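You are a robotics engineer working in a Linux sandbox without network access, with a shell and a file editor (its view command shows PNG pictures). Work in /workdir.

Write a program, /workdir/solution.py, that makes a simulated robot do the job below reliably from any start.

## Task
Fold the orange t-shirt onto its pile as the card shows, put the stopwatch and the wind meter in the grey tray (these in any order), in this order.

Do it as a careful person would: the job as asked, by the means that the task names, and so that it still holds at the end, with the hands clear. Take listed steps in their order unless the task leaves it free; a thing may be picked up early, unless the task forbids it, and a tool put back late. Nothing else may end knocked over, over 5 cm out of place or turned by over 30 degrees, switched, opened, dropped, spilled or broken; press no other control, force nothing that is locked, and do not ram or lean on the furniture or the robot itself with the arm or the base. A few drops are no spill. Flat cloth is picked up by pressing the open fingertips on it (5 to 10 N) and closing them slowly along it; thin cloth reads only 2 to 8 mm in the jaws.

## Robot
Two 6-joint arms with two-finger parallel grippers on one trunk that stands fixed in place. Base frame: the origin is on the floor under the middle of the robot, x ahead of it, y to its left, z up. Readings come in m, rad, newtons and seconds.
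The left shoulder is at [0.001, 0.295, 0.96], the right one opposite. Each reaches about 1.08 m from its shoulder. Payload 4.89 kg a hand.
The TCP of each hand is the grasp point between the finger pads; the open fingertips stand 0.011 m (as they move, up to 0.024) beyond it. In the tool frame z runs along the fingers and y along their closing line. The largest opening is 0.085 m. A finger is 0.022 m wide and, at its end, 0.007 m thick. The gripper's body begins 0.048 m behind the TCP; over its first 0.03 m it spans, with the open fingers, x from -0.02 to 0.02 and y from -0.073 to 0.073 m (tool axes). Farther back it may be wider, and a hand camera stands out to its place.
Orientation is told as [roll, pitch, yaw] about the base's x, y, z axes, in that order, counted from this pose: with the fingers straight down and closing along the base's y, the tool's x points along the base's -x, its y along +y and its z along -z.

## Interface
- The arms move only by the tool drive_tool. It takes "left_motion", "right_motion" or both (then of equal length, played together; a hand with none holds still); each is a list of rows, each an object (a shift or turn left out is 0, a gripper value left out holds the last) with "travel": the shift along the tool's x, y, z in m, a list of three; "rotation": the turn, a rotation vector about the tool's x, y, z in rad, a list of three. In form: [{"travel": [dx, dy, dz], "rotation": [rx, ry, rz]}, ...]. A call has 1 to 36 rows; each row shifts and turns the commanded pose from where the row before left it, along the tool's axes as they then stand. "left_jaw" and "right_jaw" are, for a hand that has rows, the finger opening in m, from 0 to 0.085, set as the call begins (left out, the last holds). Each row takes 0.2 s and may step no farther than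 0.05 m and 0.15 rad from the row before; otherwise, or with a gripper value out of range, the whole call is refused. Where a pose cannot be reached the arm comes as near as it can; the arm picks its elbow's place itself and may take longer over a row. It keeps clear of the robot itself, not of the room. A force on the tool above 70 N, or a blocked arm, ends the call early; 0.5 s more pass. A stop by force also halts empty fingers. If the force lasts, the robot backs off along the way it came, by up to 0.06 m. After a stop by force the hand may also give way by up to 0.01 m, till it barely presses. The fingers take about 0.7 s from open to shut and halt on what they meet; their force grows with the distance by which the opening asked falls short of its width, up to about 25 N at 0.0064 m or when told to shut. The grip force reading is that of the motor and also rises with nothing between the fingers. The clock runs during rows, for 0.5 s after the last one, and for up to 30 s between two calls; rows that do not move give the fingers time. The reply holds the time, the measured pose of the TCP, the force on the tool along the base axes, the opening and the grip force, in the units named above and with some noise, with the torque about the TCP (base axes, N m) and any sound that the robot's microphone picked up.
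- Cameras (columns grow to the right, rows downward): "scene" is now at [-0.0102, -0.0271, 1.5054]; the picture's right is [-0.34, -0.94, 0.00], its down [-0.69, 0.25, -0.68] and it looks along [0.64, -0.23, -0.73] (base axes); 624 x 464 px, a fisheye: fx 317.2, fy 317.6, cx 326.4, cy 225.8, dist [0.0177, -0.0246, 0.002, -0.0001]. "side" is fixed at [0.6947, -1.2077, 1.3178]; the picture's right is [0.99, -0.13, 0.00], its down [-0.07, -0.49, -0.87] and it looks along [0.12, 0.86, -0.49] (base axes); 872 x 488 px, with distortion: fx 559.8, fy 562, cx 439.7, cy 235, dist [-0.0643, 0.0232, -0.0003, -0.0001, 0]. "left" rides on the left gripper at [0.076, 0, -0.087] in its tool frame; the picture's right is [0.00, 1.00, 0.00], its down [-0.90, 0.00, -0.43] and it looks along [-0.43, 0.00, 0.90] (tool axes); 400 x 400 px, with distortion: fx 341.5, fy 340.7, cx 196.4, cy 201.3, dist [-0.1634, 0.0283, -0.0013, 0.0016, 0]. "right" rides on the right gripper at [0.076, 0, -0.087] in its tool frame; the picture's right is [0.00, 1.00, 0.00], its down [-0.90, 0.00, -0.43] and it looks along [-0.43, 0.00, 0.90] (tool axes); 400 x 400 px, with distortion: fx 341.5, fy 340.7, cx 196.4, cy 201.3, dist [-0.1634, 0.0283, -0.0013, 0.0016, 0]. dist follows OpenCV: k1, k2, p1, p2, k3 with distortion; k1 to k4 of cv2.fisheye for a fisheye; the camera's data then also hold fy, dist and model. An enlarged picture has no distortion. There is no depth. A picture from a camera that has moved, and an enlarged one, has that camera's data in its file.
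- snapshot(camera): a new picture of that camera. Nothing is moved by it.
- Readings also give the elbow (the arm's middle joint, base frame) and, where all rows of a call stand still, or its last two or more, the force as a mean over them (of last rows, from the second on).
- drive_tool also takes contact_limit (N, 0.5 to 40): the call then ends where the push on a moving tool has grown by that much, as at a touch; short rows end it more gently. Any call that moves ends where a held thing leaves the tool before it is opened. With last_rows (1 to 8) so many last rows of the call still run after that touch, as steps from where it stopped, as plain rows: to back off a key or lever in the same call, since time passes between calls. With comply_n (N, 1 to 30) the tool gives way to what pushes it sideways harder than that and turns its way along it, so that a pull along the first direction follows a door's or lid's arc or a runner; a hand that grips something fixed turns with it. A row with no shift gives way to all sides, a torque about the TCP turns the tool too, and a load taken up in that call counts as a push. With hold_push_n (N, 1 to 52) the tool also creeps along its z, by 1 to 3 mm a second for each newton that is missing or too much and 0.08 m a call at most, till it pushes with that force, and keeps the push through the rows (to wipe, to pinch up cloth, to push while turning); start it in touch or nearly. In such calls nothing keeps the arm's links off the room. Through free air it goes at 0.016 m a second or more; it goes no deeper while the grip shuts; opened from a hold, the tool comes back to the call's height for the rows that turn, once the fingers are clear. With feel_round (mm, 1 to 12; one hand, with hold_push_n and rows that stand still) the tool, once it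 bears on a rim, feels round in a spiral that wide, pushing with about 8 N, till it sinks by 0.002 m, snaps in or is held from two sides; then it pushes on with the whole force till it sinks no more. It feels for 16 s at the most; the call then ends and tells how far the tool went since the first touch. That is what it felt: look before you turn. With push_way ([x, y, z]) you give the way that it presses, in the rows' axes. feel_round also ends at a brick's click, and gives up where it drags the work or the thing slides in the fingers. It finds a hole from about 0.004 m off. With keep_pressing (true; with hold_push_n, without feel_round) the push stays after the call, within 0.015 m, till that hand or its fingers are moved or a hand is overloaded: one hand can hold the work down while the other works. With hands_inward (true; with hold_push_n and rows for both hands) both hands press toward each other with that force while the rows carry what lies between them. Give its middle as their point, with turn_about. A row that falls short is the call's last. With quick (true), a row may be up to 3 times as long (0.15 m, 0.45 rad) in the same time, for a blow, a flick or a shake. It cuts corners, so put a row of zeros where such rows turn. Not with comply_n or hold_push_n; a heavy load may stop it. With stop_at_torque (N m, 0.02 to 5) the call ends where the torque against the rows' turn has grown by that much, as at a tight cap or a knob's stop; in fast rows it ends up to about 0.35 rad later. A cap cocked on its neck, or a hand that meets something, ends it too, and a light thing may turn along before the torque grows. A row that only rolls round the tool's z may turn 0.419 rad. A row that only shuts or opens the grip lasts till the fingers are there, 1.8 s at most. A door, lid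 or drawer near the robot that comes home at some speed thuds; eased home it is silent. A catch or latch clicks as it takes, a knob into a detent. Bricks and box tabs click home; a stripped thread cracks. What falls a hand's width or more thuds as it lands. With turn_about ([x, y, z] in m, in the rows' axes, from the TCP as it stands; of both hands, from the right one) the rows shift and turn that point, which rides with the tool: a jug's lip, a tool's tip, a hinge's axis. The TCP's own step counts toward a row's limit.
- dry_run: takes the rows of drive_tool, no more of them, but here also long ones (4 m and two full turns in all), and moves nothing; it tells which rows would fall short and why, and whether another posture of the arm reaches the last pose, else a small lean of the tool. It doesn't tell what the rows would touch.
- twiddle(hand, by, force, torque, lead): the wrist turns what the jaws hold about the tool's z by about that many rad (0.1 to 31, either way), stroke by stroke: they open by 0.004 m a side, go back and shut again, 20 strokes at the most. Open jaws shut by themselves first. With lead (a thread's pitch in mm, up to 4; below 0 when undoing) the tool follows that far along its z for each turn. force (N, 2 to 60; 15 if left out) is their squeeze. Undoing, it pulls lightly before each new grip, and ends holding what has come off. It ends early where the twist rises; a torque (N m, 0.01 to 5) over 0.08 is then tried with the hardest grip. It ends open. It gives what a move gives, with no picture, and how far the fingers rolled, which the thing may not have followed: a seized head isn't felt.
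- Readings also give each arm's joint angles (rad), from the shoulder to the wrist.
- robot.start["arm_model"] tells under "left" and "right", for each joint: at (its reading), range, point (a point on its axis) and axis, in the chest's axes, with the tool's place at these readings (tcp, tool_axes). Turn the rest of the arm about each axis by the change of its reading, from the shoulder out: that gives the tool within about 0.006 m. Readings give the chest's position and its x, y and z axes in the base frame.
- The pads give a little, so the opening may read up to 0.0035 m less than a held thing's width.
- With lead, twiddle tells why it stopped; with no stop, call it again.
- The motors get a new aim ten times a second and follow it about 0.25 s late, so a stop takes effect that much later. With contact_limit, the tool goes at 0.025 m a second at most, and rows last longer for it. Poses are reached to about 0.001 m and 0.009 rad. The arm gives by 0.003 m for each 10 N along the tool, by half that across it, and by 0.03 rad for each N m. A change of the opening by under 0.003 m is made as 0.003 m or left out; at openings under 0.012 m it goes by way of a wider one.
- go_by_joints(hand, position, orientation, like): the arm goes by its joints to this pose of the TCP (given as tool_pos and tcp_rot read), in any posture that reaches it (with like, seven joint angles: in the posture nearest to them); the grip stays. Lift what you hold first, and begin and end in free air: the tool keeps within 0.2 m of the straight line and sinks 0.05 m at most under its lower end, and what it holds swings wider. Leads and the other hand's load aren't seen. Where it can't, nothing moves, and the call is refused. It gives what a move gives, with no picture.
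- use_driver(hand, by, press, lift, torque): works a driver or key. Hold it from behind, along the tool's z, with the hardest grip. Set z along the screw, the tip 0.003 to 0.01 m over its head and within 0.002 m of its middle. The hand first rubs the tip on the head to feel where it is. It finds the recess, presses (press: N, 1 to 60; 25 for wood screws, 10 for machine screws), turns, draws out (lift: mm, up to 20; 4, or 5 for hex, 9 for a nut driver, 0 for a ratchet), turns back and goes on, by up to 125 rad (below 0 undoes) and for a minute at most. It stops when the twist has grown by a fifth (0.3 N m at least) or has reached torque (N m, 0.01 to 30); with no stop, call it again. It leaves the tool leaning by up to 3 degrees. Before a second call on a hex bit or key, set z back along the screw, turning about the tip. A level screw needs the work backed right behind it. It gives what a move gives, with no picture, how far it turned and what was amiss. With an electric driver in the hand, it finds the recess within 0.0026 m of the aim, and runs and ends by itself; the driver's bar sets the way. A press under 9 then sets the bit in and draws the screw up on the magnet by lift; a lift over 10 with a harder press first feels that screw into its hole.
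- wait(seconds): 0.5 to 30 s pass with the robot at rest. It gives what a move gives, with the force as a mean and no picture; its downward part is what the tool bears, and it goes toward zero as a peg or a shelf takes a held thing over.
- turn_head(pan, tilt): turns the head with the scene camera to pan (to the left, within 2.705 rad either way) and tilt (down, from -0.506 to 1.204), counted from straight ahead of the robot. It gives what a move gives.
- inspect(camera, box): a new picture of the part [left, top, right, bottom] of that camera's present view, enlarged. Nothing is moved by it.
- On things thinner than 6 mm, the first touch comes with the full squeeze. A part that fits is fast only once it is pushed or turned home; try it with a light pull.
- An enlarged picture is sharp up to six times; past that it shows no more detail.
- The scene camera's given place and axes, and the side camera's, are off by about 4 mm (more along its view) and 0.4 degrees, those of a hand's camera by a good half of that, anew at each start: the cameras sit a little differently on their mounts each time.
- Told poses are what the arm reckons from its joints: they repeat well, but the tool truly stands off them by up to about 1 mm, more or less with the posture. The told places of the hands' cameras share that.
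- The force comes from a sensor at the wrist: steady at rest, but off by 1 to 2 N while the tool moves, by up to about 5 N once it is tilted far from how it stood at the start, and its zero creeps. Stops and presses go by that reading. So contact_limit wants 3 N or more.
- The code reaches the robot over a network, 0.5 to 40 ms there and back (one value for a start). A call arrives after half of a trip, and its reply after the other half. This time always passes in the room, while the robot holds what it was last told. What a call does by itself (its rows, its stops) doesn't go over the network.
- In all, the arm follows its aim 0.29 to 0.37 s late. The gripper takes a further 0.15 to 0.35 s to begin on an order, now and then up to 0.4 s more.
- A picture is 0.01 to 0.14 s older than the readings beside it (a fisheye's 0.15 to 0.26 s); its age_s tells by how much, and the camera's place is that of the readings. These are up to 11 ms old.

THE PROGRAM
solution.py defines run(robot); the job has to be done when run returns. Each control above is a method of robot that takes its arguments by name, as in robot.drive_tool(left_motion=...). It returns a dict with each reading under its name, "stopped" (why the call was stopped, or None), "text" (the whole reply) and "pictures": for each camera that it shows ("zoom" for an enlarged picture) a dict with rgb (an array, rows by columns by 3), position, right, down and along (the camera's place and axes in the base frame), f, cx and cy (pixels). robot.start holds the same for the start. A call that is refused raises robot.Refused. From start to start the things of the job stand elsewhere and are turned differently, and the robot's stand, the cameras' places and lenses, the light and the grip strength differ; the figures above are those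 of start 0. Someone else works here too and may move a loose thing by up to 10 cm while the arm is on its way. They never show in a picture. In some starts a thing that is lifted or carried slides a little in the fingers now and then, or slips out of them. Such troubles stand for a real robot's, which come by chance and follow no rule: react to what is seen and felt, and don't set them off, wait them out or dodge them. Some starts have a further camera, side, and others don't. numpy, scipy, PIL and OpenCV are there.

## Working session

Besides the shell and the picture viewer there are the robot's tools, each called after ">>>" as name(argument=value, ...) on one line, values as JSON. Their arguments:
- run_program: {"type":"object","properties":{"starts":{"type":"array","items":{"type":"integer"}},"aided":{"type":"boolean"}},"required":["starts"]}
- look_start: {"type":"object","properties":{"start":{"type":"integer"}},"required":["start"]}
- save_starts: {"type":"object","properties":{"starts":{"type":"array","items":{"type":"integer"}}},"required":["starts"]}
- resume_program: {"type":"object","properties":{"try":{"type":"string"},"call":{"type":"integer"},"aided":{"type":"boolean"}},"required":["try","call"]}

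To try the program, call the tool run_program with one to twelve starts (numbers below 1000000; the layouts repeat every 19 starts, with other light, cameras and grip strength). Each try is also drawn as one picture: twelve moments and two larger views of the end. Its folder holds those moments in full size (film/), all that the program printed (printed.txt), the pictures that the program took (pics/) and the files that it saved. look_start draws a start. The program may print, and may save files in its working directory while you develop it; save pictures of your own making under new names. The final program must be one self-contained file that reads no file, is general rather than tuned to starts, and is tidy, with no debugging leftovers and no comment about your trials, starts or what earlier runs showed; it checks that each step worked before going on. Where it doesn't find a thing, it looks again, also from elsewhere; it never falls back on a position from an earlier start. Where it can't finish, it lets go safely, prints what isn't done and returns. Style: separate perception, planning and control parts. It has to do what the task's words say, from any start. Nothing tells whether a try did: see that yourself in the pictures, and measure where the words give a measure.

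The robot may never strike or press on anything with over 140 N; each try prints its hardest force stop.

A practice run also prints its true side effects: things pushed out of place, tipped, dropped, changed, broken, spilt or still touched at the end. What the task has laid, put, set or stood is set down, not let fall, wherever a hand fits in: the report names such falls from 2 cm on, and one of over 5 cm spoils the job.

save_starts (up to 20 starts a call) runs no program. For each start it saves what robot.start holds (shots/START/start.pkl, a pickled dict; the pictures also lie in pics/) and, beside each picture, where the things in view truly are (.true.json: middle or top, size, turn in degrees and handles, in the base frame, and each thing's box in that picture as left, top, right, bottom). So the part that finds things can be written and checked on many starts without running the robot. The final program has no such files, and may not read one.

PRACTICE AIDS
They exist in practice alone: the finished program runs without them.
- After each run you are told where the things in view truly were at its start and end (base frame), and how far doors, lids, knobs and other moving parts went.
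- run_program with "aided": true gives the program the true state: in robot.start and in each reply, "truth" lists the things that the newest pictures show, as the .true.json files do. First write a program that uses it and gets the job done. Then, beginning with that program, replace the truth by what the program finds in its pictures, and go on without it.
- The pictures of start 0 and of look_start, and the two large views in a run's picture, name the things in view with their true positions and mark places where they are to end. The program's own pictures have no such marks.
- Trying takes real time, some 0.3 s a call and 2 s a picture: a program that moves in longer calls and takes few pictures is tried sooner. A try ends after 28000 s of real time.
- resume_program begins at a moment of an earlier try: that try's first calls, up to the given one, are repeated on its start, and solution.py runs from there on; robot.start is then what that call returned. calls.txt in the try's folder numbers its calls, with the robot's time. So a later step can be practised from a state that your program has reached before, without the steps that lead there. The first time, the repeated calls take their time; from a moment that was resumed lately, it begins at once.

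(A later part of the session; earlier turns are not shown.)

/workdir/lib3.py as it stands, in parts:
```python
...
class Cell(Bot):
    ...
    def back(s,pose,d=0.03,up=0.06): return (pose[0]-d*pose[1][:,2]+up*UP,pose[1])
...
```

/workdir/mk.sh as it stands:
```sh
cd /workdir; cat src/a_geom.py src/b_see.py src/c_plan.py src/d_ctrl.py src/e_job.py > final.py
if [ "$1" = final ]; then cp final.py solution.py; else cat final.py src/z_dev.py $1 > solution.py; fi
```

```bash
cd /workdir && sed -n 1,330p src/c_plan.py
```

```text
# --------------------------------------------------------------------------
# Planning
# --------------------------------------------------------------------------

ARM_GAP = 0.035
PINCH_PITCH = 0.44               # the most that a pinching hand may be tipped
FOLD_WIDTH = 0.185               # less than the card's width, for the side folds spread while the strip hangs
Z_OVERRUN = 0.025                # how far past the far fold line the hands go when they lay the Z
CROSS_FOLD = -0.015              # the cross fold's place, from the strip's middle toward the collar
TOP_HALF = 0.255                 # from the cross fold to the collar
CROSS_INSET = 0.045              # the cross fold is pinched this far in from the edges, to take the flaps along
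HEM_PINCH, TOP_PINCH = -0.223, 0.187      # where a side's fold line is pinched, from the shirt's middle
LAY_DRIFT = 0.003                # how far to the left of its aim the folded shirt comes to lie
SIDE_OPENING, CROSS_OPENING = 0.036, 0.06
GRIP_ROOM = 0.013                # between each open finger and the thing that is to be gripped
PILE_OUTLINE = 0.227             # the length of a square pile as fit_box measures it
PILE_CREEP = 0.035               # the share of a pushed pile's way and turn by which the shirt on it goes farther
PILE_RADIUS = 0.26               # the tightest curve along which the pile follows a push
PILE_SPIN = 0.022                # how far off its middle the pile is pushed to turn by 1 rad in a metre


class Track:
    """The way of one hand's fingertips, with the tilts wanted and how much each matters."""

    def __init__(self, tips, line, lean=0.0, pitch=0.0, firm_lean=0.5, firm_pitch=0.3, steady=(1.5, 1.5)):
        self.tips, self.steady = np.array(tips, float), steady
        count = len(self.tips)
        self.line = np.broadcast_to(line, (count, 3)).copy()
        self.want = np.array([np.broadcast_to(v, count) for v in (lean, pitch)], float)
        self.firm = np.array([np.broadcast_to(v, count) for v in (firm_lean, firm_pitch)], float)


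class Plan:
    """Poses for each hand at each key of a motion."""

    def __init__(self, tracks, axes, flips, tilts, cost, slack):
        self.tips = {h: tracks[h].tips for h in tracks}
        self.axes, self.flips, self.tilts, self.cost, self.slack = axes, flips, tilts, cost, slack
        self.easy = slack > -0.002 and cost < 4
        self.first = None

    def poses(self, start, stop=None, opening=0.0):
        return {h: [tip_pose(*key, opening) for key in zip(self.tips[h][start:stop], self.axes[h][start:stop])]
                for h in self.tips}


def fit_tilts(arms, tracks, flips, floor, pinches, steps, start=1.0):
    """Tilt the hands as little as will keep them in reach, off the table and apart.

    The search begins at the tilts `start`, or at that share of those wanted.
    The first `pinches` keys are pinches. With two of them, the hands are
    taken to come one after the other, so they may overlap at key 0.
    """
    hands = list(tracks)
    want = np.array([tracks[h].want for h in hands])
    firm = np.array([tracks[h].firm for h in hands])
    steady = np.array([tracks[h].steady for h in hands])[..., None]

    def evaluate(x):
        tilts = x.reshape(x.shape[:-1] + want.shape)
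        axes, states, slack = {}, {}, []
        for i, h in enumerate(hands):
            lean, pitch = tilts[..., i, 0, :], tilts[..., i, 1, :]
            axes[h] = grip_frame(tracks[h].line, lean, pitch, flips[h])
            state = states[h] = arms[h].solve(tracks[h].tips - TIP * axes[h][..., 2], axes[h])
            slack += [state["reach"] - 0.012, state["room"], lowest(state) - floor,
                      0.1 * (arms[h].roll_limit - np.abs(np.unwrap(state["roll"]))),
                      0.1 * (1.25 - np.abs(state["swing"])),
                      0.1 * (PINCH_PITCH - np.abs(pitch[..., :pinches]))]
        if len(hands) == 2:
            slack.append((gap(*states.values()) - ARM_GAP)[..., max(pinches - 1, 0):])
        return tilts - want, axes, np.concatenate(slack, -1)

    def residuals(x):
        off, _, slack = evaluate(x)
        shape = x.shape[:-1] + (-1,)
        return np.concatenate([300 * np.minimum(slack, 0), (firm * off).reshape(shape),
                               (steady * np.diff(off)).reshape(shape)], -1)

    def jacobian(x):
        values = residuals(np.vstack([x, x + 1e-4 * np.eye(len(x))]))
        return (values[1:] - values[0]).T / 1e-4

    x = least_squares(residuals, start * want.ravel() if np.isscalar(start) else start, jacobian, max_nfev=steps, ftol=2e-3).x
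    _, axes, slack = evaluate(x)
    return Plan(tracks, axes, flips, x, 0.5 * (residuals(x) ** 2).sum(), slack.min())


def best_plan(arms, choices, floor, pinches=2, like=None):
    """The cheapest plan among several sets of tracks, each hand turned either way round; or an easy one `like` another.

    A choice is (tracks, first). With two hands, key 0 is the pinch of the hand
    `first` and key 1 that of the other, for which the first may lean aside.
    """
    def fit(tracks, first, flips, start):
        plan = fit_tilts(arms, tracks, flips, floor, pinches, 40, start)
        plan.first = first
        return plan

    plans = [fit(tracks, first, like.flips, like.tilts) for tracks, first in choices if like and first == like.first]
    if plans and plans[0].easy:
        return plans[0]
    trials = []
    for tracks, first in choices:
        usable = []
        for h, track in tracks.items():
            alone = [fit_tilts(arms, {h: track}, {h: flip}, floor, pinches, 8) for flip in (1, -1)]
            least = min(plan.cost for plan in alone)
            usable.append([plan.flips[h] for plan in alone if plan.cost < 2 * least + 1])
        for flips in itertools.product(*usable):
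            flips = dict(zip(tracks, flips))
            trials.append((fit_tilts(arms, tracks, flips, floor, pinches, 6).cost, tracks, first, flips))
    trials.sort(key=lambda trial: trial[0])
    for start in (1.0, 0.5):
        plans += [fit(*trial[1:], start) for trial in trials[:3]]
        if any(plan.easy for plan in plans):
            break
    return min(plans, key=lambda plan: plan.cost)


def after_pinch(tracks, first):
    """Prefix the tracks with the key at which the hand `first` pinches alone."""
    out = {}
    for h, track in tracks.items():
        keys = np.r_[0, np.arange(len(track.tips))]
        out[h] = Track(track.tips[keys], track.line[keys], *track.want[:, keys], *track.firm[:, keys])
        out[h].want[0, :2] = 0
        out[h].firm[0, :2] = 20, (0.6 if h == first else 20)
    return out, first


def reach_along(arm, start, way, limit):
    """How far from `start` along the level `way` the hand stays within `limit` of its shoulder."""
    offset = flat(start - arm.base)
    return np.sqrt(max(limit**2 - (offset @ left_of(way)) ** 2, 0)) - offset @ way


def lift_and_lay(hands, start, goal, span, way, lift, lay):
    """Tracks for two hands that hold a fold line: lift it, carry it and lay it down.

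    `start` and `goal` stand midway between the hands and point to the second
    one. `lift` has rows of (share of the carry, height); `lay` has rows of
    (place, height, lean, firmness), the place counted toward the goal's side `way`.
    """
    progress, rise = np.array(lift, float).T
    place, height, lean, firm = np.array(lay, float).T
    laid = goal.origin + np.outer(way * place, goal.left) + np.outer(height, UP)
    lifted = start.origin + np.outer(progress, flat(laid[0] - start.origin)) + np.outer(rise, UP)
    lines = direction(start.angle + np.r_[progress, np.ones(len(lay))] * wrap(goal.angle - start.angle))
    lean, firm = np.r_[0 * rise, -way * lean], np.r_[0.3 + 0 * rise, firm]
    return {h: Track(np.vstack([lifted, laid]) + sign * span / 2 * lines, lines, lean, 0, firm, 0.25)
            for h, sign in zip(hands, (-1, 1))}


def sides_in_tracks(arms, shirt, strip, side, hem_hand):
    """Lift the shirt by one side's fold line and lay it down in a Z, both sides folded to its back.

    `shirt` and `strip` are the shirt's frames before and after; `side` is 1 for
    its left fold line as seen from the hem, -1 for its right.
    """
    top_hand = other(hem_hand)
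    low = HEM_PINCH
    high = min(TOP_PINCH + 0.02, reach_along(arms[top_hand], shirt.at(0, side * FOLD_WIDTH / 2), shirt.ahead, 1.012))
    start, goal = (frame.moved((low + high) / 2, side * FOLD_WIDTH / 2) for frame in (shirt, strip))
    lift = [(0, 0), (0, 0.06), (0.03, 0.15), (0.2, 0.26), (0.45, 0.345), (0.7, 0.385)]
    turn = -FOLD_WIDTH - Z_OVERRUN
    lay = [(0.013, 0.382, 0, 0.4), (-0.022, 0.352, 0, 0.4), (-0.118, 0.266, 0, 0.4), (turn, 0.213, 0, 0.4),
           (turn, 0.188, 0, 0.4), (-0.144, 0.14, 0.15, 0.4), (-0.086, 0.083, 0.3, 0.4), (-0.038, 0.038, 0.45, 0.4),
           (-0.01, 0.014, 0.5, 0.4), (0.025, 0.016, 0.5, 0.4), (0.03, 0.11, 0.3, 0.2)]
    return lift_and_lay((hem_hand, top_hand), start, goal, high - low, side, lift, lay)


def halve_tracks(strip, pile, edges, span, depth):
    """Lift the strip by its cross fold till both halves hang, and lay them on the pile, the hem half underneath.

    `strip` is a frame at the strip's middle; `edges` are the hands for its
    right and left edge. The fold lies `depth` deep in the fingers.
    """
    fold, goal = strip.moved(CROSS_FOLD), Frame(pile.at(-0.112, 0, SIZES[PILE][2]), pile.angle)
    hang = TOP_HALF - depth
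    top = SIZES[PILE][2] + hang + 0.04
    keys = [(fold, 0, 0, 0.3), (fold, 0.05, 0, 0.3), (fold.moved(-0.02), 0.2, 0, 0.3)]
    keys += [(fold.moved(-0.02).toward(goal.moved(TOP_HALF), share), top, 0, 0.3) for share in (0, 0.35, 0.7, 1)]
    lay = [(hang, hang, 0.1, 0.3), (0.8 * hang, 0.86 * hang, 0.25, 0.3), (0.5 * hang, 0.58 * hang, 0.5, 0.3),
           (0.06, 0.075, 0.7, 0.4), (0.02, 0.035, 0.9, 0.5), (0.0, 0.016, 1.0, 0.7),
           (-0.035 - depth, 0.024, 1.0, 0.7), (-0.045 - depth, 0.1, 0.7, 0.2)]
    keys += [(goal.moved(ahead + depth), *rest) for ahead, *rest in lay]
    frames, heights, lean, firm = zip(*keys)
    return {h: Track([f.at(0, sign * span / 2, z) for f, z in zip(frames, heights)], [f.left for f in frames],
                     -np.array(lean), 0, firm, 0.25) for h, sign in zip(edges, (-1, 1))}


def plan_sides_in(arms, shirt, strip, side, hem_hand, like=None):
    tracks = sides_in_tracks(arms, shirt, strip, side, hem_hand)
    return best_plan(arms, [after_pinch(tracks, hem_hand)], shirt.origin[2] + 0.01, like=like)


def plan_halving(arms, strip, width, pile, edges, like=None):
    tracks = halve_tracks(strip, pile, edges, width - 2 * CROSS_INSET, (CROSS_OPENING - SIDE_OPENING) / 2)
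    return best_plan(arms, [after_pinch(tracks, first) for first in HANDS], strip.origin[2] + 0.015, like=like)


def strain(arm, points, limit):
    """How awkward points are for an arm: 0 well within its reach, 1 at the inner or at the outer `limit`."""
    far = distance(np.array(points), arm.base)
    return max(0, (far.max() - limit) / 0.07 + 1, (0.42 - far.min()) / 0.07)


def handiest(arms, points):
    """The hand for which the points are least awkward."""
    return min(HANDS, key=lambda h: strain(arms[h], points, 0.7) + 5 * strain(arms[h], points, 1.0))


def slide_way(start, goal):
    """The frames through which the pile is slid: straight out of its place first, and only then turning."""
    out = start.moved(np.clip(start.local(goal.origin)[0] / 2, -0.09, 0))
    return [start] + [out.toward(goal, share) for share in np.linspace(0, 1, 7)]


Layout = collections.namedtuple("Layout", "strip side hem_hand pile edges sides_in halving", defaults=(None, None))


def layouts(arms, shirt, home, clearance):
    """Places for the strip and for the pile at which both hands can work on them, the easiest first.

    `clearance` tells how much free table there is round points.
    """
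    def uncrossed(hands, way):
        """Whether the second hand can stand along `way` from the first without the arms crossing."""
        return way @ unit(arms[hands[1]].base - arms[hands[0]].base) > -0.15

    length, strips, piles = SIZES[SHIRT][0], [], []
    turns = np.radians(np.arange(-90, 91, 7.5))
    starts = {(side, hem): [strain(arms[h], [shirt.at(place, side * FOLD_WIDTH / 2)], 1.03)
                            for h, place in ((hem, HEM_PINCH), (other(hem), TOP_PINCH))] for side in (1, -1) for hem in HANDS}
    for turn, ahead, left in itertools.product(turns, np.arange(0, 0.13, 0.015), np.arange(-0.42, 0.43, 0.035)):
        strip = shirt.moved(ahead - length / 2, left, turn).moved(length / 2)
        room = clearance(strip.grid(length, FOLD_WIDTH))
        if room.min() < -0.02:
            continue
        for (side, hem), edges in itertools.product(starts, (HANDS, HANDS[::-1])):
            if max(starts[side, hem]) < 1 and uncrossed((hem, other(hem)), strip.ahead) and uncrossed(edges, strip.left):
                across = side * np.array([[FOLD_WIDTH / 2], [-FOLD_WIDTH / 2 - Z_OVERRUN]])
                strains = [strain(arms[h], strip.at(place, across), 1.085)
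                           for h, place in ((hem, HEM_PINCH), (other(hem), TOP_PINCH))]
                strains += [strain(arms[h], [strip.at(CROSS_FOLD, y)], 1.0) for h, y in zip(edges, (-0.05, 0.05))]
                if max(strains) < 1:
                    cost = np.square(starts[side, hem] + strains).sum() + np.sqrt(abs(turn)) + 2 * abs(left) + 5 * ahead
                    strips.append((cost + 8 * np.mean(room < 0.015), strip, side, hem, edges))
    for turn, ahead, left in itertools.product(turns[::2], np.arange(0, 0.33, 0.015), np.arange(-0.39, 0.4, 0.03)):
        pile = home.moved(-ahead, left, turn)
        if pile.local(home.origin)[0] < 0:       # it cannot be pushed home backward
            continue
        for edges in (HANDS, HANDS[::-1]):
            strains = [strain(arms[h], pile.at(np.array([[-0.22], [0.136]]), y), 1.095) for h, y in zip(edges, (-0.05, 0.05))]
            if max(strains) < 1 and uncrossed(edges, pile.left) and clearance(pile.grid(0.17, 0.15)).min() > 0:
                cost = 2 * np.square(strains).sum() + 2 * abs(turn) + 4 * abs(left) + ahead
                piles.append((cost + 10 * np.mean(clearance(pile.grid(*SIZES[PILE][:2])) < 0), pile, edges))
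    strips, piles = (sorted(options, key=lambda option: option[0])[:1500] for options in (strips, piles))
    swept = [np.vstack([f.grid(*SIZES[PILE][:2]) for f in slide_way(home, pile)[::2] + [pile]]) for _, pile, _ in piles]
    pairs = [(a[0] + b[0], i, j) for i, a in enumerate(strips) for j, b in enumerate(piles) if a[4] == b[2]]
    for _, i, j in sorted(pairs):
        (_, strip, side, hem, edges), pile = strips[i], piles[j][1]
        if strip.outside(swept[j], length, FOLD_WIDTH).min() > 0.04:
            yield Layout(strip, side, hem, pile, edges)


def choose_layout(arms, shirt, home, clearance):
    """The easiest layout for which both folds can be planned in full."""
    sides, halves = {}, {}
    for layout in layouts(arms, shirt, home, clearance):
        first, second = layout[:3], layout[3:5]
        if first not in sides and second not in halves:
            sides[first] = plan_sides_in(arms, shirt, *first)
        if second not in halves and sides[first].easy:
            halves[second] = plan_halving(arms, layout.strip, FOLD_WIDTH, *second)
            if halves[second].easy:
                return layout._replace(sides_in=sides[first], halving=halves[second])
        if len(sides) + len(halves) > 40:
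            break
    raise Trouble("there is no place where both hands can fold the shirt")


def half_span(name):
    return np.hypot(*SIZES[name][:2]) / 2


def elbow_room(points, shirt, home, layout):
    """How far points lie outside the room that the folding takes."""
    lanes = [shirt.toward(layout.strip, share).outside(points, SIZES[SHIRT][0], FOLD_WIDTH) - 0.05
             for share in np.linspace(0, 1, 5)]
    lanes += [frame.outside(points, *SIZES[PILE][:2]) - 0.18 for frame in slide_way(home, layout.pile)]
    return np.where(footprints(points, {SHIRT: shirt}, 0.01), 0.0, np.min(lanes, 0))


def free_spot(view, free, passable, start, size, arms):
    """The nearest place in easy reach of one of the arms, with `size` of free table round it and a straight way to it."""
    easy = np.any([np.abs(distance(view.points, arm.base) - 0.65) < 0.21 for arm in arms], 0)
    spots = view.points[(view.space(free) > size) & easy]
    spots = spots[np.argsort(distance(spots, start.origin))]
    lines = start.origin + (spots - start.origin)[:, None] * np.linspace(0, 1, 30)[:, None]
    way = view.space(passable)
    clear = way[view.cells(lines)].min(-1) > min(size, way[view.cells(start.origin)]) - 0.02
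    if clear.any():
        return Frame([*spots[clear][0][:2], start.origin[2]], start.angle)


def pushed(wall, offset, length):
    """Shift (ahead, left) and turn of the pile in its own frame when it is pushed by `length`.

    The push goes at the angle `wall` from its ahead, and `offset` to the left of its middle.
    """
    turn = -length * offset / PILE_SPIN
    chord = length * np.sinc(turn / 2 / np.pi)
    return chord * np.cos(wall + turn / 2), chord * np.sin(wall + turn / 2), turn


def lining_up_pushes(pile, home, clearance):
    """The best push against each wall, the most worthwhile first: its wall, its offset and the pile's way.

    They bring the pile square and in line behind its home, and never nearer to what it might hit.
    """
    offsets, lengths = np.linspace(-1, 1, 53) * PILE_SPIN / PILE_RADIUS, np.arange(0, 0.4, 0.002)
    body = Frame([0, 0, 0], 0).grid(*SIZES[PILE][:2], 5)
    found = []
    for wall in (0, np.pi / 2, -np.pi / 2):
        margin = 0.04 if wall else 0.07          # a push from behind leaves room for the fingers at the sides
        ahead, left, turn = (a[..., None] for a in pushed(wall, offsets[:, None], lengths))
        middle, way = pile.at(ahead, left), direction(pile.angle + turn)
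```

```bash
cd /workdir && sed -n 331,600p src/c_plan.py
```

```text
        room = clearance(middle[..., None, :] + body[:, :1] * way + body[:, 1:2] * left_of(way))
        crowded = np.maximum(margin - room, 0).sum(-1)
        barred = np.maximum.accumulate(crowded > np.minimum.accumulate(crowded, -1) + 0.02, -1)
        x, y = np.moveaxis(home.local(middle), -1, 0)
        twist = wrap(pile.angle + turn[..., 0] - home.angle)
        x, y = x + PILE_RADIUS * (1 - np.cos(twist)), y - PILE_RADIUS * np.sin(twist)      # once it has been turned square
        misses = 0.3 * np.maximum(np.abs(twist), 0.03) + np.abs(y) + np.maximum(4 * (x + 0.04), -2 * (x + 0.09)).clip(0)
        i, j = np.unravel_index((misses + 10 * barred + 0.01 * lengths).argmin(), misses.shape)
        steps = [pile.moved(*pushed(wall, offsets[i], length)) for length in np.linspace(0, lengths[j], 8)]
        gain = misses[0, 0] - misses[i, j]
        if gain > 0.015:
            found.append((0.7 * lengths[j] - gain, wall, offsets[i], steps))
    return [push[1:] for push in sorted(found, key=lambda push: push[0])]


def plan_push(arms, hand, wall, offset, way):
    """The narrow sides of the open fingers come down behind a wall of the pile and push it along its way."""
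    frames = [f.moved(turn=wall) for f in way]
    back, aside, low = -(SIZES[PILE][wall != 0] + FINGER_WIDTH) / 2, np.clip(offset, -0.045, 0.045), 0.0055
    tips = [frames[0].at(back - 0.025, aside, height) for height in (0.03, low)] + [f.at(back, aside, low) for f in frames]
    tips += [frames[-1].at(back - 0.02, aside, low + 0.005), frames[-1].at(back - 0.025, aside, 0.1)]
    track = Track(tips, [f.ahead for f in frames[:1] * 2 + frames + frames[-1:] * 2], 0, 0.22, 30, 3)
    return fit_tilts(arms, {hand: track}, {hand: 1}, way[0].origin[2] + 0.008, 0, 40)


def next_push(arms, hand, pile, home, clearance):
    """The plan of the next push toward home, and where it leaves the pile; None if no push would help.

    A push from behind may slant and turn a little; till that will do, the pile is lined up.
    Once it is about home, it is not pushed out of place again for the sake of a small turn.
    """
    (ahead, left), turn = pile.local(home.origin), wrap(home.angle - pile.angle)
    slant, about_home = 0.17 * max(ahead, 0), ahead < 0.03 and abs(turn) < 0.25
    if abs(left) > slant + 0.018 or abs(turn) > 0.15 and not about_home:
        for wall, offset, way in lining_up_pushes(pile, home, clearance):
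            if about_home and distance(way[-1].origin, home.origin) > distance(pile.origin, home.origin) - 0.005:
                continue
            plan = plan_push(arms, hand, wall, offset, way)
            landing = Frame(plan.tips[hand][0], pile.angle + wall).grid(0.03, 0.11)
            if plan.slack > -0.004 and clearance(landing).min() > 0:
                return plan, way[-1]
    if ahead > 0.012 and abs(turn) < 0.4:
        bend = np.clip(turn / ahead, -2.5, 2.5)
        goal = pile.moved(ahead, np.clip(left, -slant, slant), bend * ahead)
        return plan_push(arms, hand, 0, -bend * PILE_SPIN, [pile.toward(goal, share) for share in np.linspace(0, 1, 5)]), goal


def plan_pressing(arms, hand, name, way):
    """The open fingertips stand level on the named thing's top at each frame of the way."""
    tips = [f.at(0, 0, SIZES[name][2]) for f in way]
    choices = [({hand: Track(tips, direction([f.angle + turn for f in way]), 0, 0, 30, 0.4)}, hand) for turn in (0, np.pi / 2)]
    return best_plan(arms, choices, way[0].origin[2] + 0.01, len(way))


def plan_patting(arms, hand, pile):
    """The open fingertips pat along both sides of the shirt on the pile, where the sleeves and the fold's corners stand up."""
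    tips = [pile.at(ahead, left, SIZES[PILE][2]) for left in (0.048, -0.048) for ahead in (0.025, -0.035, -0.09)]
    return fit_tilts(arms, {hand: Track(tips, pile.ahead, 0, 0, 30, 0.4)}, {hand: 1}, pile.origin[2] + 0.01, 0, 40)


def grips(name, start, goal, pile):
    """Ways to hold a thing, each a frame between the fingers at the start and one at the goal.

    The tray is held by a wall away from the pile, the wind meter across its
    body and the stopwatch across its case, beside the buttons.
    """
    if name == TRAY:
        ends = start, goal.facing(start.angle, np.pi / 2)
        pairs = [[f.moved(turn=k * np.pi / 2).moved(0, (SIZES[TRAY][0] - TRAY_WALL) / 2) for f in ends] for k in range(4)]
        return sorted(pairs, key=lambda pair: -min(pile.outside(f.origin, *SIZES[PILE][:2]) for f in pair))[:3]
    starts = [start.moved(turn=turn) for turn in ((0,) if name == WIND_METER else (0, 0.3, -0.3))]
    return [(grip, goal.facing(grip.angle, np.pi)) for grip in starts]


def plan_carry(arms, hand, name, start, goal, pile):
    """A level way to the goal, round the near side of the pile, with the handiest grip and a steady tilt."""
    choices = []
    for first, last in grips(name, start, goal, pile):
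        way = [first.toward(last, share) for share in np.linspace(0, 1, 3 + int(distance(first.origin, last.origin) / 0.05))]
        tips = np.array([f.origin for f in way])
        for _ in range(0 if name == TRAY else 30):
            tips[1:-1] -= 0.01 * (pile.outside(tips[1:-1], *SIZES[PILE][:2]) < 0.085)[:, None] * pile.ahead
        choices.append(({hand: Track(tips, [f.ahead for f in way], 0, 0, 1.0, 0.4, (30, 30))}, hand))
    return best_plan(arms, choices, start.origin[2], 0)


def carry_heights(points, things):
    """How high a small thing is carried at each point: low, but clear of all it passes even if it slides in the fingers."""
    heights = [(frame.outside(points, *SIZES[name][:2]) < 0.15) * (SIZES[name][2] + 0.018) for name, frame in things.items()]
    return np.max(heights, 0, initial=0.03)


def body(name, frame, margin=0.0):
    """Points that cover the wind meter or the round stopwatch, but for a margin."""
    length, width = np.array(SIZES[name][:2]) - 2 * margin
    points = frame.grid(length, width)
    return points if name == WIND_METER else points[distance(points, frame.origin) < 0.51 * length]


def in_tray(tray, name, frame):
    """Whether the thing named lies within the tray's walls."""
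    return np.abs(tray.local(body(name, frame))).max() < SIZES[TRAY][0] / 2


def on_wall(tray, name, frame):
    """Whether the thing named lies partly on a wall of the tray."""
    return not in_tray(tray, name, frame) and footprints(body(name, frame, 0.004), {TRAY: tray}, 0.0).any()


def way_off_wall(tray, name, frame):
    """The way out for a thing that lies so close outside the tray that a finger would not fit between; else None."""
    fingers = frame.grid(0.04, SIZES[name][1] + 2 * (GRIP_ROOM + 0.011), 15)
    if footprints(fingers, {TRAY: tray}, 0.0).any() and not footprints(body(name, frame, 0.004), {TRAY: tray}, 0.0).any():
        outward = tray.facing(heading(frame.origin - tray.origin), np.pi / 2).ahead
        return [frame, Frame(frame.origin + 0.03 * outward, frame.angle)]


def stowed_beside(tray, wind_meter, stopwatch):
    """Whether the stopwatch lies in the tray, and not on the wind meter."""
    return in_tray(tray, STOPWATCH, stopwatch) and wind_meter.outside(stopwatch.origin, *SIZES[WIND_METER][:2]) > 0.018


def wind_meter_place(tray, stopwatch):
    """The wind meter lies along the wall farthest from the stopwatch, with just room for a finger."""
    return tray.facing(heading(stopwatch.origin - tray.origin) + np.pi / 2, np.pi / 2).moved(0, 0.029)


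def stopwatch_place(tray, wind_meter):
    """The roomiest place beside the wind meter, and the room that the stopwatch leaves there."""
    spots = tray.grid(0.08, 0.08, 41)
    room = np.minimum(SIZES[TRAY][0] / 2 - TRAY_WALL - np.abs(tray.local(spots)).max(-1),
                      wind_meter.outside(spots, *SIZES[WIND_METER][:2]))
    best = np.argmax(room - 0.2 * distance(spots, tray.origin))
    return Frame(spots[best], wind_meter.angle + np.pi / 2), room[best] - SIZES[STOPWATCH][0] / 2


def subdivide(start, keys, step, turn):
    """Equally long lists of poses, one for each hand, with small steps between them."""
    poses, now = {h: [] for h in keys}, dict(start)
    for targets in zip(*keys.values()):
        goal = dict(zip(keys, targets))
        spin = {h: Rotation.from_matrix(now[h][1].T @ goal[h][1]).as_rotvec() for h in keys}
        size = max(max(np.linalg.norm(goal[h][0] - now[h][0]) / step, np.linalg.norm(spin[h]) / turn) for h in keys)
        count = max(1, int(np.ceil(size)))
        for h in keys:
            for share in np.arange(1, count + 1) / count:
                poses[h].append((now[h][0] + share * (goal[h][0] - now[h][0]),
                                 now[h][1] @ Rotation.from_rotvec(share * spin[h]).as_matrix()))
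        now = goal
    return poses


def rest_pose(arm):
    """A pose high up and out to the side, clear of the work and of the head's view."""
    outward = direction(1.2 * np.sign(arm.base[1]))
    return arm.base + 0.42 * outward + 0.2 * UP, grip_frame(outward)


def drawn_back(pose, level):
    """The pose drawn back along the fingers till it is no lower than about `level`."""
    return shifted(pose, pose[1][:, 2] * max(level - pose[0][2], 0) / min(pose[1][2, 2], -0.7))


def swung_out(arm, pose):
    """The pose turned about the shoulder, away from the other arm."""
    turn = Rotation.from_rotvec(0.35 * np.sign(arm.base[1]) * UP).as_matrix()
    return arm.base + turn @ (pose[0] - arm.base), turn @ pose[1]


def glide(arm, start, goal, level):
    """Poses from start to goal: straight, but round the shoulder, above `level`, the wrist turning the way it can."""
    def split(axes):
        axis = np.cross(-UP, axes[:, 2])
        swing = axis / max(np.linalg.norm(axis), 1e-9) * np.arccos(np.clip(-axes[2, 2], -1, 1))
        return swing, heading(-Rotation.from_rotvec(-swing).apply(axes[:, 0]))

    share = np.linspace(0, 1, 11)[:, None]
    ends = np.array([start[0], drawn_back(goal, level)[0]])
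    (near, far), (first, last) = distance(ends, arm.base), heading(ends - arm.base)
    sweep, along = np.clip(abs(last - first), 1e-3, 3), share[:, 0]
    out = np.sin(sweep) / (np.sin((1 - along) * sweep) / near + np.sin(along * sweep) / far)
    out, angle = np.maximum(out, min(near, far, 0.45)), first + along * (last - first)
    height = np.interp(along, [0, 1], np.maximum(ends[:, 2], level))
    (swing0, twist0), (swing1, twist1) = split(start[1]), split(goal[1])
    swings = Rotation.from_rotvec(swing0 + share * (swing1 - swing0))
    options = []
    for extra in (0, -2 * np.pi, 2 * np.pi):
        twists = Rotation.from_rotvec((twist0 + share * (wrap(twist1 - twist0) + extra)) * UP)
        axes = (swings * twists).as_matrix() @ TOOL_DOWN
        points = flat(arm.base) + out[:, None] * direction(angle) + np.outer(height, UP)
        for _ in range(3):
            state = arm.solve(points, axes)
            points -= np.maximum(0.008 - state["reach"], 0)[:, None] * direction(angle)
            points += np.maximum(-state["room"], 0)[:, None] * (direction(angle) + UP)
        options.append((np.abs(np.unwrap(state["roll"])).max(), points, axes))
    _, points, axes = min(options, key=lambda option: option[0])
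    return list(zip(points, axes)) + [goal]


def free_ways(arms, now, goals, rests, level):
    """Ways to `goals` on which the arms keep apart: together, in turn, from outside or by way of their `rests`."""
    def schedule(stages):
        ways, at = {h: [] for h in HANDS}, dict(now)
        for stage in stages:
            moves = {h: glide(arms[h], at[h], pose, level) for h, pose in stage.items()}
            count = len(next(iter(moves.values())))
            for h in HANDS:
                ways[h] += moves.get(h, [at[h]] * count)
            at.update(stage)
        dense = subdivide(now, ways, 0.04, 0.2)
        states = [arms[h].solve(*map(np.array, zip(*dense[h]))) for h in HANDS]
        moving = {h: ways[h] for h in HANDS if any(h in stage for stage in stages)}
        return gap(*states).min(), moving

    orders = [[goals]]
    if len(goals) == 2:
        orders += [[{h: goals[h]}, {other(h): goals[other(h)]}] for h in HANDS]
        orders += [[{h: rests[h]}, {other(h): goals[other(h)]}, {h: goals[h]}] for h in HANDS]
    outside = {h: swung_out(arms[h], drawn_back(goals[h], level)) for h in goals}
    orders += [[outside, goals], [{h: rests[h] for h in goals}, outside, goals]]
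    clear = min(ARM_GAP - 0.006, gap(*(arms[h].solve(*now[h]) for h in HANDS)) - 0.003)
    best = (0.018, None)
    for order in orders:
        least, ways = schedule(order)
        if least >= clear:
            return ways
        best = max(best, (least, ways), key=lambda option: option[0])
    return best[1]


def view_pose(arm, state, centre, height, yaws=None):
    """A pose from which the hand's camera sees `centre` from `height` above, clear of the fingers.

    The hand is turned to one of the `yaws`, if any are named. The pose is given after a measure of how awkward it is.
    """
    if yaws is None:
        yaws = heading(centre - arm.base) + np.radians(np.arange(-90, 91, 15))
    yaw, lean, pitch = (a.ravel() for a in np.meshgrid(yaws, *[np.radians(np.arange(-45, 46, 5))] * 2))
    axes = grip_frame(direction(yaw), lean, pitch)
    sight = axes @ unit([-0.28, 0, 0.96])
    points = centre + sight * height / sight[:, 2:] - axes @ CAMERA_PLACE
    solved = arm.solve(points, axes)
    cost = (np.arccos(-sight[:, 2]) + 0.04 * np.abs(solved["roll"] - state["roll"])
            + 50 * np.maximum(0.02 - np.minimum(solved["reach"], solved["room"]), 0)
            + 10 * np.maximum(np.abs(solved["roll"]) - arm.roll_limit, 0))
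    best = np.argmin(cost)
    return cost[best], (points[best], axes[best])
```

```bash
cd /workdir && cat src/d_ctrl.py
```

```text
# --------------------------------------------------------------------------
# Control
# --------------------------------------------------------------------------

STILL_ROW = {"travel": [0, 0, 0], "rotation": [0, 0, 0]}
MOST_ROWS = 36
SHUT = 0.0
USUAL_TABLE = 0.74               # the table's height until it has been touched


class Hands:
    """Moves the two arms and keeps their latest readings."""

    def __init__(self, robot):
        self.robot = robot
        self.readings = robot.start
        chest = np.array(robot.start["chest position"])
        self.arms = {h: Arm(robot.start["arm_model"][h], chest) for h in HANDS}
        self.rests = {h: rest_pose(self.arms[h]) for h in HANDS}
        self.jaws = dict.fromkeys(HANDS, WIDE_OPEN)
        self.table = USUAL_TABLE

    def pose(self, hand):
        axes = Rotation.from_euler("xyz", self.readings[hand + "_tcp_rot"]).as_matrix() @ TOOL_DOWN
        return np.array(self.readings[hand + "_tool_pos"], float), axes

    def opening(self, hand):
        return self.readings[hand + "_opening"]

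    def tip(self, hand):
        p, axes = self.pose(hand)
        return p + tip_length(self.opening(hand)) * axes[:, 2]

    def holds(self, hand):
        return self.jaws[hand] == SHUT and self.opening(hand) > 0.0015

    def drive(self, rows, jaws, **options):
        """One call of drive_tool; gives the reason why it was stopped, if it was."""
        self.jaws.update(jaws)
        options.update({h + "_motion": rows[h] for h in rows})
        options.update({h + "_jaw": float(jaws[h]) for h in jaws})
        self.readings = self.robot.drive_tool(**options)
        return self.readings.get("stopped")

    def set_jaws(self, jaws, rows=1, **options):
        self.drive({h: [STILL_ROW] * rows for h in jaws}, jaws, **options)

    def lost_grip(self, hands):
        """Whether any fingers that were told to shut are empty, once they have had time to close."""
        shut = [h for h in hands if self.jaws[h] == SHUT]
        if shut:
            self.drive({h: [STILL_ROW] for h in shut}, {})
        return not all(map(self.holds, shut))

    def follow(self, keys, step=0.04, turn=0.13, jaws=(), rest=0, **options):
        """Pass through the poses `keys` of each hand; tells whether no touch and no lost grip stopped the way."""
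        last = {h: self.pose(h) for h in keys}
        poses = {h: way + way[-1:] * rest for h, way in subdivide(last, keys, step, turn).items()}
        while all(poses.values()):
            rows = {h: [{"travel": (axes.T @ (q - p)).tolist(),
                         "rotation": Rotation.from_matrix(axes.T @ next_axes).as_rotvec().tolist()}
                        for (p, axes), (q, next_axes) in zip([last[h]] + way, way[:MOST_ROWS])] for h, way in poses.items()}
            stopped = self.drive(rows, dict(jaws), **options)
            if stopped:
                alarm = re.search(r"row (\d+).*left the tool", stopped)
                if not alarm or self.lost_grip(keys):
                    return False
                last = {h: self.pose(h) for h in keys}
                poses = subdivide(last, {h: way[int(alarm[1]):] for h, way in poses.items()}, step, turn)
            else:
                last = {h: way[:MOST_ROWS][-1] for h, way in poses.items()}
                poses = {h: way[MOST_ROWS:] for h, way in poses.items()}
        return True

    def feel(self, hand, pose):
        """Go toward `pose` till something is touched; tells whether it was. A jolt can pass for a touch, so it is done twice."""
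        for attempt in range(4):
            before = self.pose(hand)[0]
            if self.follow({hand: [pose]}, 0.005, contact_limit=7 if attempt else 5):
                return False
            if attempt and np.linalg.norm(self.pose(hand)[0] - before) < 0.002:
                break
        return True

    def rise(self, hands, height):
        self.follow({h: [shifted(self.pose(h), height * UP)] for h in hands})

    def travel(self, goals, jaws=(), holding=()):
        """Bring hands to `goals`, well above the table; an idle hand goes to rest."""
        goals = {h: goals.get(h, self.rests[h]) for h in HANDS if h not in holding}
        for _ in range(2):
            now = {h: self.pose(h) for h in HANDS}
            ways = (free_ways(self.arms, now, goals, self.rests, self.table + 0.13)
                    or free_ways(self.arms, now, goals, self.rests, self.table + 0.06))
            if ways is None:
                raise Trouble("the arms are in each other's way")
            if not self.follow(ways, 0.049, 0.145, {**dict.fromkeys(ways, WIDE_OPEN), **dict(jaws)}, rest=1):
                raise Trouble("an arm was stopped on its way")
            if all(np.linalg.norm(self.pose(h)[0] - goals[h][0]) < 0.03 for h in goals):
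                return
        raise Trouble("an arm did not get where it was sent")

    def rest(self):
        self.travel({})

    def touch_table(self, hand, spot):
        """Measure the table's height with the open fingertips."""
        pose = standing(spot, grip_frame(unit(flat(spot - self.arms[hand].base))), WIDE_OPEN)
        self.travel({hand: shifted(pose, 0.05 * UP)})
        if not self.feel(hand, shifted(pose, -0.05 * UP)):
            raise Trouble("the table is not where it seemed to be")
        self.table = self.tip(hand)[2]
        self.rise([hand], 0.04)

    def pinch(self, aims, opening, thickness, holding=()):
        """Press the open fingertips on cloth of this thickness at each (point, axes) and close them along it."""
        poses = {h: standing(point + thickness * UP, axes, opening) for h, (point, axes) in aims.items()}
        self.travel({h: shifted(poses[h], 0.015 * UP) for h in poses}, dict.fromkeys(poses, opening), holding)
        self.follow({h: [poses[h]] for h in poses})
        self.set_jaws(dict.fromkeys(poses, SHUT), 2, hold_push_n=6)
        for force in (8, 10, None):
            least = thickness - 0.0007 if force else thickness / 2      # a thinner pinch has missed a layer
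            missed = [h for h in poses if not least < self.opening(h) < thickness + 0.007]
            if not missed:
                return
            self.set_jaws(dict.fromkeys(missed, opening))
            if force:
                self.follow({h: [poses[h]] for h in missed})
                self.set_jaws(dict.fromkeys(missed, opening), 4, hold_push_n=force)
                self.set_jaws(dict.fromkeys(missed, SHUT), 2, hold_push_n=force)
        raise Trouble("the cloth does not come up between the fingers")

    def pinch_both(self, plan, opening, thickness):
        """The two pinches that begin a plan: at once, or the first hand leaning aside for the second."""
        first, second = plan.first, other(plan.first)
        aims = {h: (plan.tips[h][0], plan.axes[h][int(h == second)]) for h in HANDS}
        if gap(*(self.arms[h].solve(*tip_pose(*aims[h])) for h in HANDS)) > ARM_GAP - 0.004:
            self.pinch(aims, opening, thickness)
            return
        self.pinch({first: aims[first]}, opening, thickness)
        self.follow({first: [standing(plan.tips[first][1] + (thickness + 0.005) * UP, plan.axes[first][1], SHUT)]})
        self.pinch({second: aims[second]}, opening, thickness, [first])

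    def lay_cloth(self, plan, stages, release):
        """Take the pinched cloth through a plan, in stages of (last key, step, rows of rest), and slip out of it."""
        begin = 2
        for end, step, rest in stages:
            if not self.follow(plan.poses(begin, end), step, rest=rest) or not all(map(self.holds, HANDS)):
                raise Trouble("the shirt slipped from a hand or caught on something")
            begin = end
        self.set_jaws(dict.fromkeys(HANDS, release))
        self.follow(plan.poses(begin), 0.025)

    def slide(self, hand, plan, opening, force):
        """Press on a thing with the open fingertips and take it along the plan's way."""
        poses = [standing(*key, opening) for key in zip(plan.tips[hand], plan.axes[hand])]
        self.travel({hand: shifted(poses[0], 0.02 * UP)}, {hand: opening})
        self.follow({hand: poses[:1]}, 0.01)
        self.set_jaws({hand: opening}, 5, hold_push_n=force)
        sunk = (self.pose(hand)[0] - poses[0][0]) * UP
        if abs(sunk[2]) < 0.015:
            self.follow({hand: [shifted(pose, sunk) for pose in poses[1:]]}, 0.02, 0.09, hold_push_n=force)
        self.follow({hand: [shifted(self.pose(hand), 0.06 * UP)]}, jaws={hand: WIDE_OPEN})

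    def pat(self, hand, plan):
        """Press the open fingertips lightly on the cloth at each key of the plan."""
        opening = 0.06
        poses = [standing(*key, opening) for key in zip(plan.tips[hand], plan.axes[hand])]
        self.travel({hand: shifted(poses[0], 0.06 * UP)}, {hand: opening})
        for pose in poses:
            self.follow({hand: [shifted(pose, height * UP) for height in (0.06, 0.035)]})
            self.feel(hand, pose)
            self.follow({hand: [shifted(pose, 0.06 * UP)]}, 0.02)

    def push(self, hand, plan):
        """Come down behind a thing, push it along the plan's way and draw back."""
        poses = plan.poses(0, None, WIDE_OPEN)[hand]
        self.travel({hand: shifted(poses[0], 0.07 * UP)})
        if not self.feel(hand, poses[1]) and self.follow({hand: poses[2:-2]}, 0.02, 0.07, contact_limit=15):
            self.follow({hand: poses[-2:]})
        else:
            self.rise([hand], 0.09)

    def take(self, hand, pose, width, opening):
        """Come down along the fingers to `pose`, or as far as can be, and grip; tells whether this width is held."""
        self.follow({hand: [shifted(pose, -0.03 * pose[1][:, 2])]}, jaws={hand: opening})
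        if self.feel(hand, pose):
            self.rise([hand], 0.005)
        self.set_jaws({hand: SHUT}, 2)
        if self.holds(hand) and abs(self.opening(hand) - width) < 0.008:
            return True
        self.release(hand, opening)
        return False

    def convey(self, hand, way):
        """Take what is held along a way, in short calls so that it keeps its height; tells whether it is still held."""
        return all(self.follow({hand: way[k:k + 7]}, 0.03, rest=1) for k in range(0, len(way), 7)) and self.holds(hand)

    def lower(self, hand, pose, early):
        """Bring what is held over `pose` and lower it till it touches; tells whether it did, within `early` of that height."""
        self.follow({hand: [shifted(pose, (self.pose(hand)[0] - pose[0]) * UP)]}, rest=1)
        return self.feel(hand, shifted(pose, -0.012 * UP)) and self.holds(hand) and self.pose(hand)[0][2] < pose[0][2] + early

    def release(self, hand, opening):
        """Open the fingers and draw them out along themselves."""
        self.set_jaws({hand: opening})
        p, axes = self.pose(hand)
        self.follow({hand: [(p - 0.06 * axes[:, 2], axes)]}, 0.03)

    def let_go(self):
        """Lower whatever is held onto the table, open the fingers and lift them clear."""
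        held = list(filter(self.holds, HANDS))
        if held:
            height = min(self.tip(h)[2] for h in held) - self.table - 0.004
            self.follow({h: [shifted(self.pose(h), -height * UP)] for h in held}, 0.02, contact_limit=5)
            self.set_jaws({h: min(self.opening(h) + 0.02, WIDE_OPEN) for h in held})
            self.rise(held, 0.08)


class Eyes:
    """Aims the cameras, keeps a map of the table and searches it."""

    LOOKS = {SHIRT: (0.6, 0.4, 0.002), PILE: (0.4, 0.22, 0.0015), TRAY: (0.35, 0.15, 0.001),
             STOPWATCH: (0.3, 0.15, 0.001), WIND_METER: (0.3, 0.15, 0.001)}      # height, half the side, cell

    def __init__(self, hands):
        self.hands, self.arms = hands, hands.arms
        self.map = None
        self.mounts = collections.defaultdict(lambda: np.zeros(2))      # each camera's error, once it has been measured

    def snapshot(self, camera):
        picture = dict(self.hands.robot.snapshot(camera=camera)["pictures"][camera])
        picture["position"] = picture["position"] + self.mounts[camera] @ [picture["right"], picture["down"]]
        picture["arms"] = np.vstack([self.arms[h].spheres(*self.hands.pose(h), self.hands.opening(h)) for h in HANDS])
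        return picture

    def survey(self):
        """Draw a new map of the table from the head's camera, with the hands out of its way."""
        self.hands.rest()
        self.map = TopView([0.55, 0, self.hands.table + 0.005], 1.35, 0.005, [])
        for pan in (-0.8, 0.8, 0):
            self.hands.robot.turn_head(pan=pan, tilt=0.8)
            self.map.add(self.snapshot("scene"))

    def picture_of(self, point, height, hand=None, yaws=None):
        """A picture from a hand's camera, taken from straight above `point` if it can be."""
        views = {h: view_pose(arm, arm.solve(*self.hands.pose(h)), point, height, yaws) for h, arm in self.arms.items()}
        hand = hand or min(HANDS, key=lambda h: views[h][0] + 0.1 * strain(self.arms[h], [point], 0.7))
        self.hands.travel({hand: views[hand][1]})
        picture = self.snapshot(hand)
        self.map.add(picture)
        return picture

    def view_of(self, name, point, picture, raised=0.0):
        """What a picture shows round `point`, at the height of the named thing's top."""
        return TopView([*point[:2], self.hands.table + SIZES[name][2] + raised], *self.LOOKS[name][1:], [picture])

    def look(self, name, point, hand=None, along=None, raised=0.0, higher=0.0):
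        """A close view of a thing at `point`; with `along`, the picture's rows run that way."""
        top = np.array([*point[:2], self.hands.table + SIZES[name][2]])
        yaws = None if along is None else heading(along) + np.radians([-100, -90, -80, 80, 90, 100])
        return self.view_of(name, point, self.picture_of(top, self.LOOKS[name][0] + higher, hand, yaws), raised)

    def calibrate(self, hand, things):
        """Measure how a hand's camera sits on its mount, by looking at a near thing from opposite sides."""
        base, other_base = self.arms[hand].base, self.arms[other(hand)].base
        names = [name for name, frame in things.items() if distance(frame.origin, other_base) > 0.55]      # clear of the other arm
        for name in sorted(names, key=lambda name: distance(things[name].origin, base)):
            top = things[name].at(0, 0, SIZES[name][2])
            pictures = [self.picture_of(top, 0.45, hand, heading(top - base) + side * np.radians([70, 80, 90])) for side in (1, -1)]
            frames = [find(name, self.view_of(name, top, picture)) for picture in pictures]
            if all(frames) and distance(frames[0].origin, frames[1].origin) < 0.028:
                self.mounts[hand] += mount_error(pictures, [frame.origin for frame in frames])
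                return

    def measure(self, name, frame, hand=None, raised=0.0):
        """The measures of the folded shirt or of the pile, from higher up if a close look cuts it off."""
        for higher in (0.0, 0.1):
            view = self.look(name, frame.origin, hand, frame.ahead if name == SHIRT else None, raised, higher)
            measures = measure_fold(view, frame.angle)
            if measures:
                return measures
        raise Trouble(f"the {name} is not where it was laid")

    def reach(self):
        """How far each cell of the map lies from the nearer shoulder."""
        return np.min([distance(self.map.points, arm.base) for arm in self.arms.values()], 0)

    def explore(self, near):
        """Look with a hand at the nearest patch by the table that the map does not show; tells whether there was one."""
        view = self.map
        table = view.hull(view.morph(view.bare() | view.colour(SHIRT), cv2.MORPH_CLOSE, 0.025))
        hidden = (view.space(~view.seen) > 0.03) & view.morph(table, cv2.MORPH_DILATE, 0.2)
        spots = view.points[hidden & (np.abs(self.reach() - 0.68) < 0.3) & (view.points[..., 0] > 0.1)]
        if len(spots):
            self.picture_of(spots[distance(spots, near).argmin()], 0.55)
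        return len(spots) > 0

    def likely_places(self, name, guess):
        """Where to look for a thing: at `guess`, then wherever a map hints at it."""
        if guess:
            yield guess.origin
            self.survey()
            self.picture_of(guess.origin, 0.55)
        ruled_out = self.reach() > 1.2
        for _ in range(8):
            place = glimpse(name, self.map.without(ruled_out))
            if place is not None:
                yield place
                ruled_out |= distance(self.map.points, place) < half_span(name)
            elif not self.explore(guess.origin if guess else self.map.centre):
                return

    def locate(self, name, guess, hand=None, raised=0.0):
        """The frame of the thing named, on the table's top, from a close look that has it near its middle."""
        along = guess.ahead if guess and name == SHIRT else None
        for place in self.likely_places(name, guess):
            higher = 0.0
            for _ in range(4):
                view = self.look(name, place, hand, along, raised, higher)
                frame = find(name, view)
                if frame and distance(frame.origin, place) < 0.05:
                    return Frame([*frame.origin[:2], self.hands.table], frame.angle)
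                hint = frame.origin if frame else glimpse(name, view)
                if hint is not None and distance(hint, place) > 0.015:
                    place = hint
                elif higher:
                    break
                else:
                    higher = 0.08
        raise Trouble(f"the {name} is not to be found")
```

```bash
cd /workdir && export OMP_NUM_THREADS=1 OPENBLAS_NUM_THREADS=1 && python3 - <<'E'
p='src/a_geom.py'; s=open(p).read()
doc='''"""Fold the orange t-shirt onto its pile, then put the wind meter and the stopwatch in the grey tray.

Both hands lift the shirt by one side's fold line and lay it down in a Z, which
folds both sides and sleeves to its back. They then lift the strip by its cross
fold and lay it on the pile, the hem half underneath and the collar on top. The
pile is slid within reach of both hands for this, and whatever stands in the way
is moved aside; the pile and the tray go back to their places afterward.
"""
'''
if not s.startswith('"""'): open(p,'w').write(doc+s)
E
mkdir -p old/final1 && cp src/*.py old/final1/ && sh mk.sh && nproc && (for k in 0 6 8 13; do (SLIP=0.2 timeout 500 python3 mock4.py $k > /tmp/mock_$k.txt 2>&1 &) ; done; sleep 5; while pgrep -f mock4.py >/dev/null; do sleep 3; done); for k in 0 6 8 13; do echo == $k; tail -2 /tmp/mock_$k.txt; grep -c . /tmp/m/$k/log.txt; grep "WARN\|Trace\|PRINT" /tmp/m/$k/log.txt | head; tail -1 /tmp/m/$k/log.txt; done
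```

```text
1
== 0
WORLD 0 {'pile': ([0.973, 0.411, 1], [0.974, 0.411, 2]), 'tray': ([0.741, 0.351, -16], [0.741, 0.351, -16]), 'stopwatch': ([0.81, -0.224, 32], [0.739, 0.321, 121]), 'wind meter': ([0.798, -0.448, -162], [0.744, 0.381, 164])} t 403 cpu 168
218
PRINT WORLD 0 {'pile': ([0.973, 0.411, 1], [0.974, 0.411, 2]), 'tray': ([0.741, 0.351, -16], [0.741, 0.351, -16]), 'stopwatch': ([0.81, -0.224, 32], [0.739, 0.321, 121]), 'wind meter': ([0.798, -0.448, -162], [0.744, 0.381, 164])} t 403 cpu 168
PRINT WORLD 0 {'pile': ([0.973, 0.411, 1], [0.974, 0.411, 2]), 'tray': ([0.741, 0.351, -16], [0.741, 0.351, -16]), 'stopwatch': ([0.81, -0.224, 32], [0.739, 0.321, 121]), 'wind meter': ([0.798, -0.448, -162], [0.744, 0.381, 164])} t 403 cpu 168
== 6
WORLD 6 {'pile': ([0.974, 0.41, 1], [0.975, 0.413, -2]), 'tray': ([0.718, 0.33, 2], [0.718, 0.33, 2]), 'stopwatch': ([0.825, -0.267, 36], [0.72, 0.293, 92]), 'wind meter': ([0.696, -0.265, -178], [0.712, 0.359, -178])} t 354 cpu 149
190
PRINT WORLD 6 {'pile': ([0.974, 0.41, 1], [0.975, 0.413, -2]), 'tray': ([0.718, 0.33, 2], [0.718, 0.33, 2]), 'stopwatch': ([0.825, -0.267, 36], [0.72, 0.293, 92]), 'wind meter': ([0.696, -0.265, -178], [0.712, 0.359, -178])} t 354 cpu 149
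PRINT WORLD 6 {'pile': ([0.974, 0.41, 1], [0.975, 0.413, -2]), 'tray': ([0.718, 0.33, 2], [0.718, 0.33, 2]), 'stopwatch': ([0.825, -0.267, 36], [0.72, 0.293, 92]), 'wind meter': ([0.696, -0.265, -178], [0.712, 0.359, -178])} t 354 cpu 149
== 8
WORLD 8 {'pile': ([0.976, 0.412, 1], [0.976, 0.411, 1]), 'tray': ([0.726, 0.359, -4], [0.726, 0.359, -4]), 'stopwatch': ([0.757, -0.246, -1], [0.734, 0.391, 113]), 'wind meter': ([0.712, -0.356, 146], [0.719, 0.33, 176])} t 501 cpu 164
268
PRINT WORLD 8 {'pile': ([0.976, 0.412, 1], [0.976, 0.411, 1]), 'tray': ([0.726, 0.359, -4], [0.726, 0.359, -4]), 'stopwatch': ([0.757, -0.246, -1], [0.734, 0.391, 113]), 'wind meter': ([0.712, -0.356, 146], [0.719, 0.33, 176])} t 501 cpu 164
PRINT WORLD 8 {'pile': ([0.976, 0.412, 1], [0.976, 0.411, 1]), 'tray': ([0.726, 0.359, -4], [0.726, 0.359, -4]), 'stopwatch': ([0.757, -0.246, -1], [0.734, 0.391, 113]), 'wind meter': ([0.712, -0.356, 146], [0.719, 0.33, 176])} t 501 cpu 164
== 13
WORLD 13 {'pile': ([0.977, 0.41, 1], [0.978, 0.409, 3]), 'tray': ([0.701, 0.314, 2], [0.701, 0.314, 2]), 'stopwatch': ([0.83, -0.232, -20], [0.71, 0.356, -72]), 'wind meter': ([0.891, -0.337, 85], [0.697, 0.285, 2])} t 495 cpu 166
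261
PRINT WORLD 13 {'pile': ([0.977, 0.41, 1], [0.978, 0.409, 3]), 'tray': ([0.701, 0.314, 2], [0.701, 0.314, 2]), 'stopwatch': ([0.83, -0.232, -20], [0.71, 0.356, -72]), 'wind meter': ([0.891, -0.337, 85], [0.697, 0.285, 2])} t 495 cpu 166
PRINT WORLD 13 {'pile': ([0.977, 0.41, 1], [0.978, 0.409, 3]), 'tray': ([0.701, 0.314, 2], [0.701, 0.314, 2]), 'stopwatch': ([0.83, -0.232, -20], [0.71, 0.356, -72]), 'wind meter': ([0.891, -0.337, 85], [0.697, 0.285, 2])} t 495 cpu 166
```

```bash
cd /workdir && sh mk.sh final && python3 -c "import ast;ast.parse(open('solution.py').read())" && python3 -m pyflakes solution.py 2>&1 | head; wc -l solution.py; grep -n "open(\|pickle\|truth" solution.py; md5sum solution.py
```

```text
python3.13: No module named pyflakes
1743 solution.py
5a0002f2654da7d56fafb9b972e7cc84  solution.py
```

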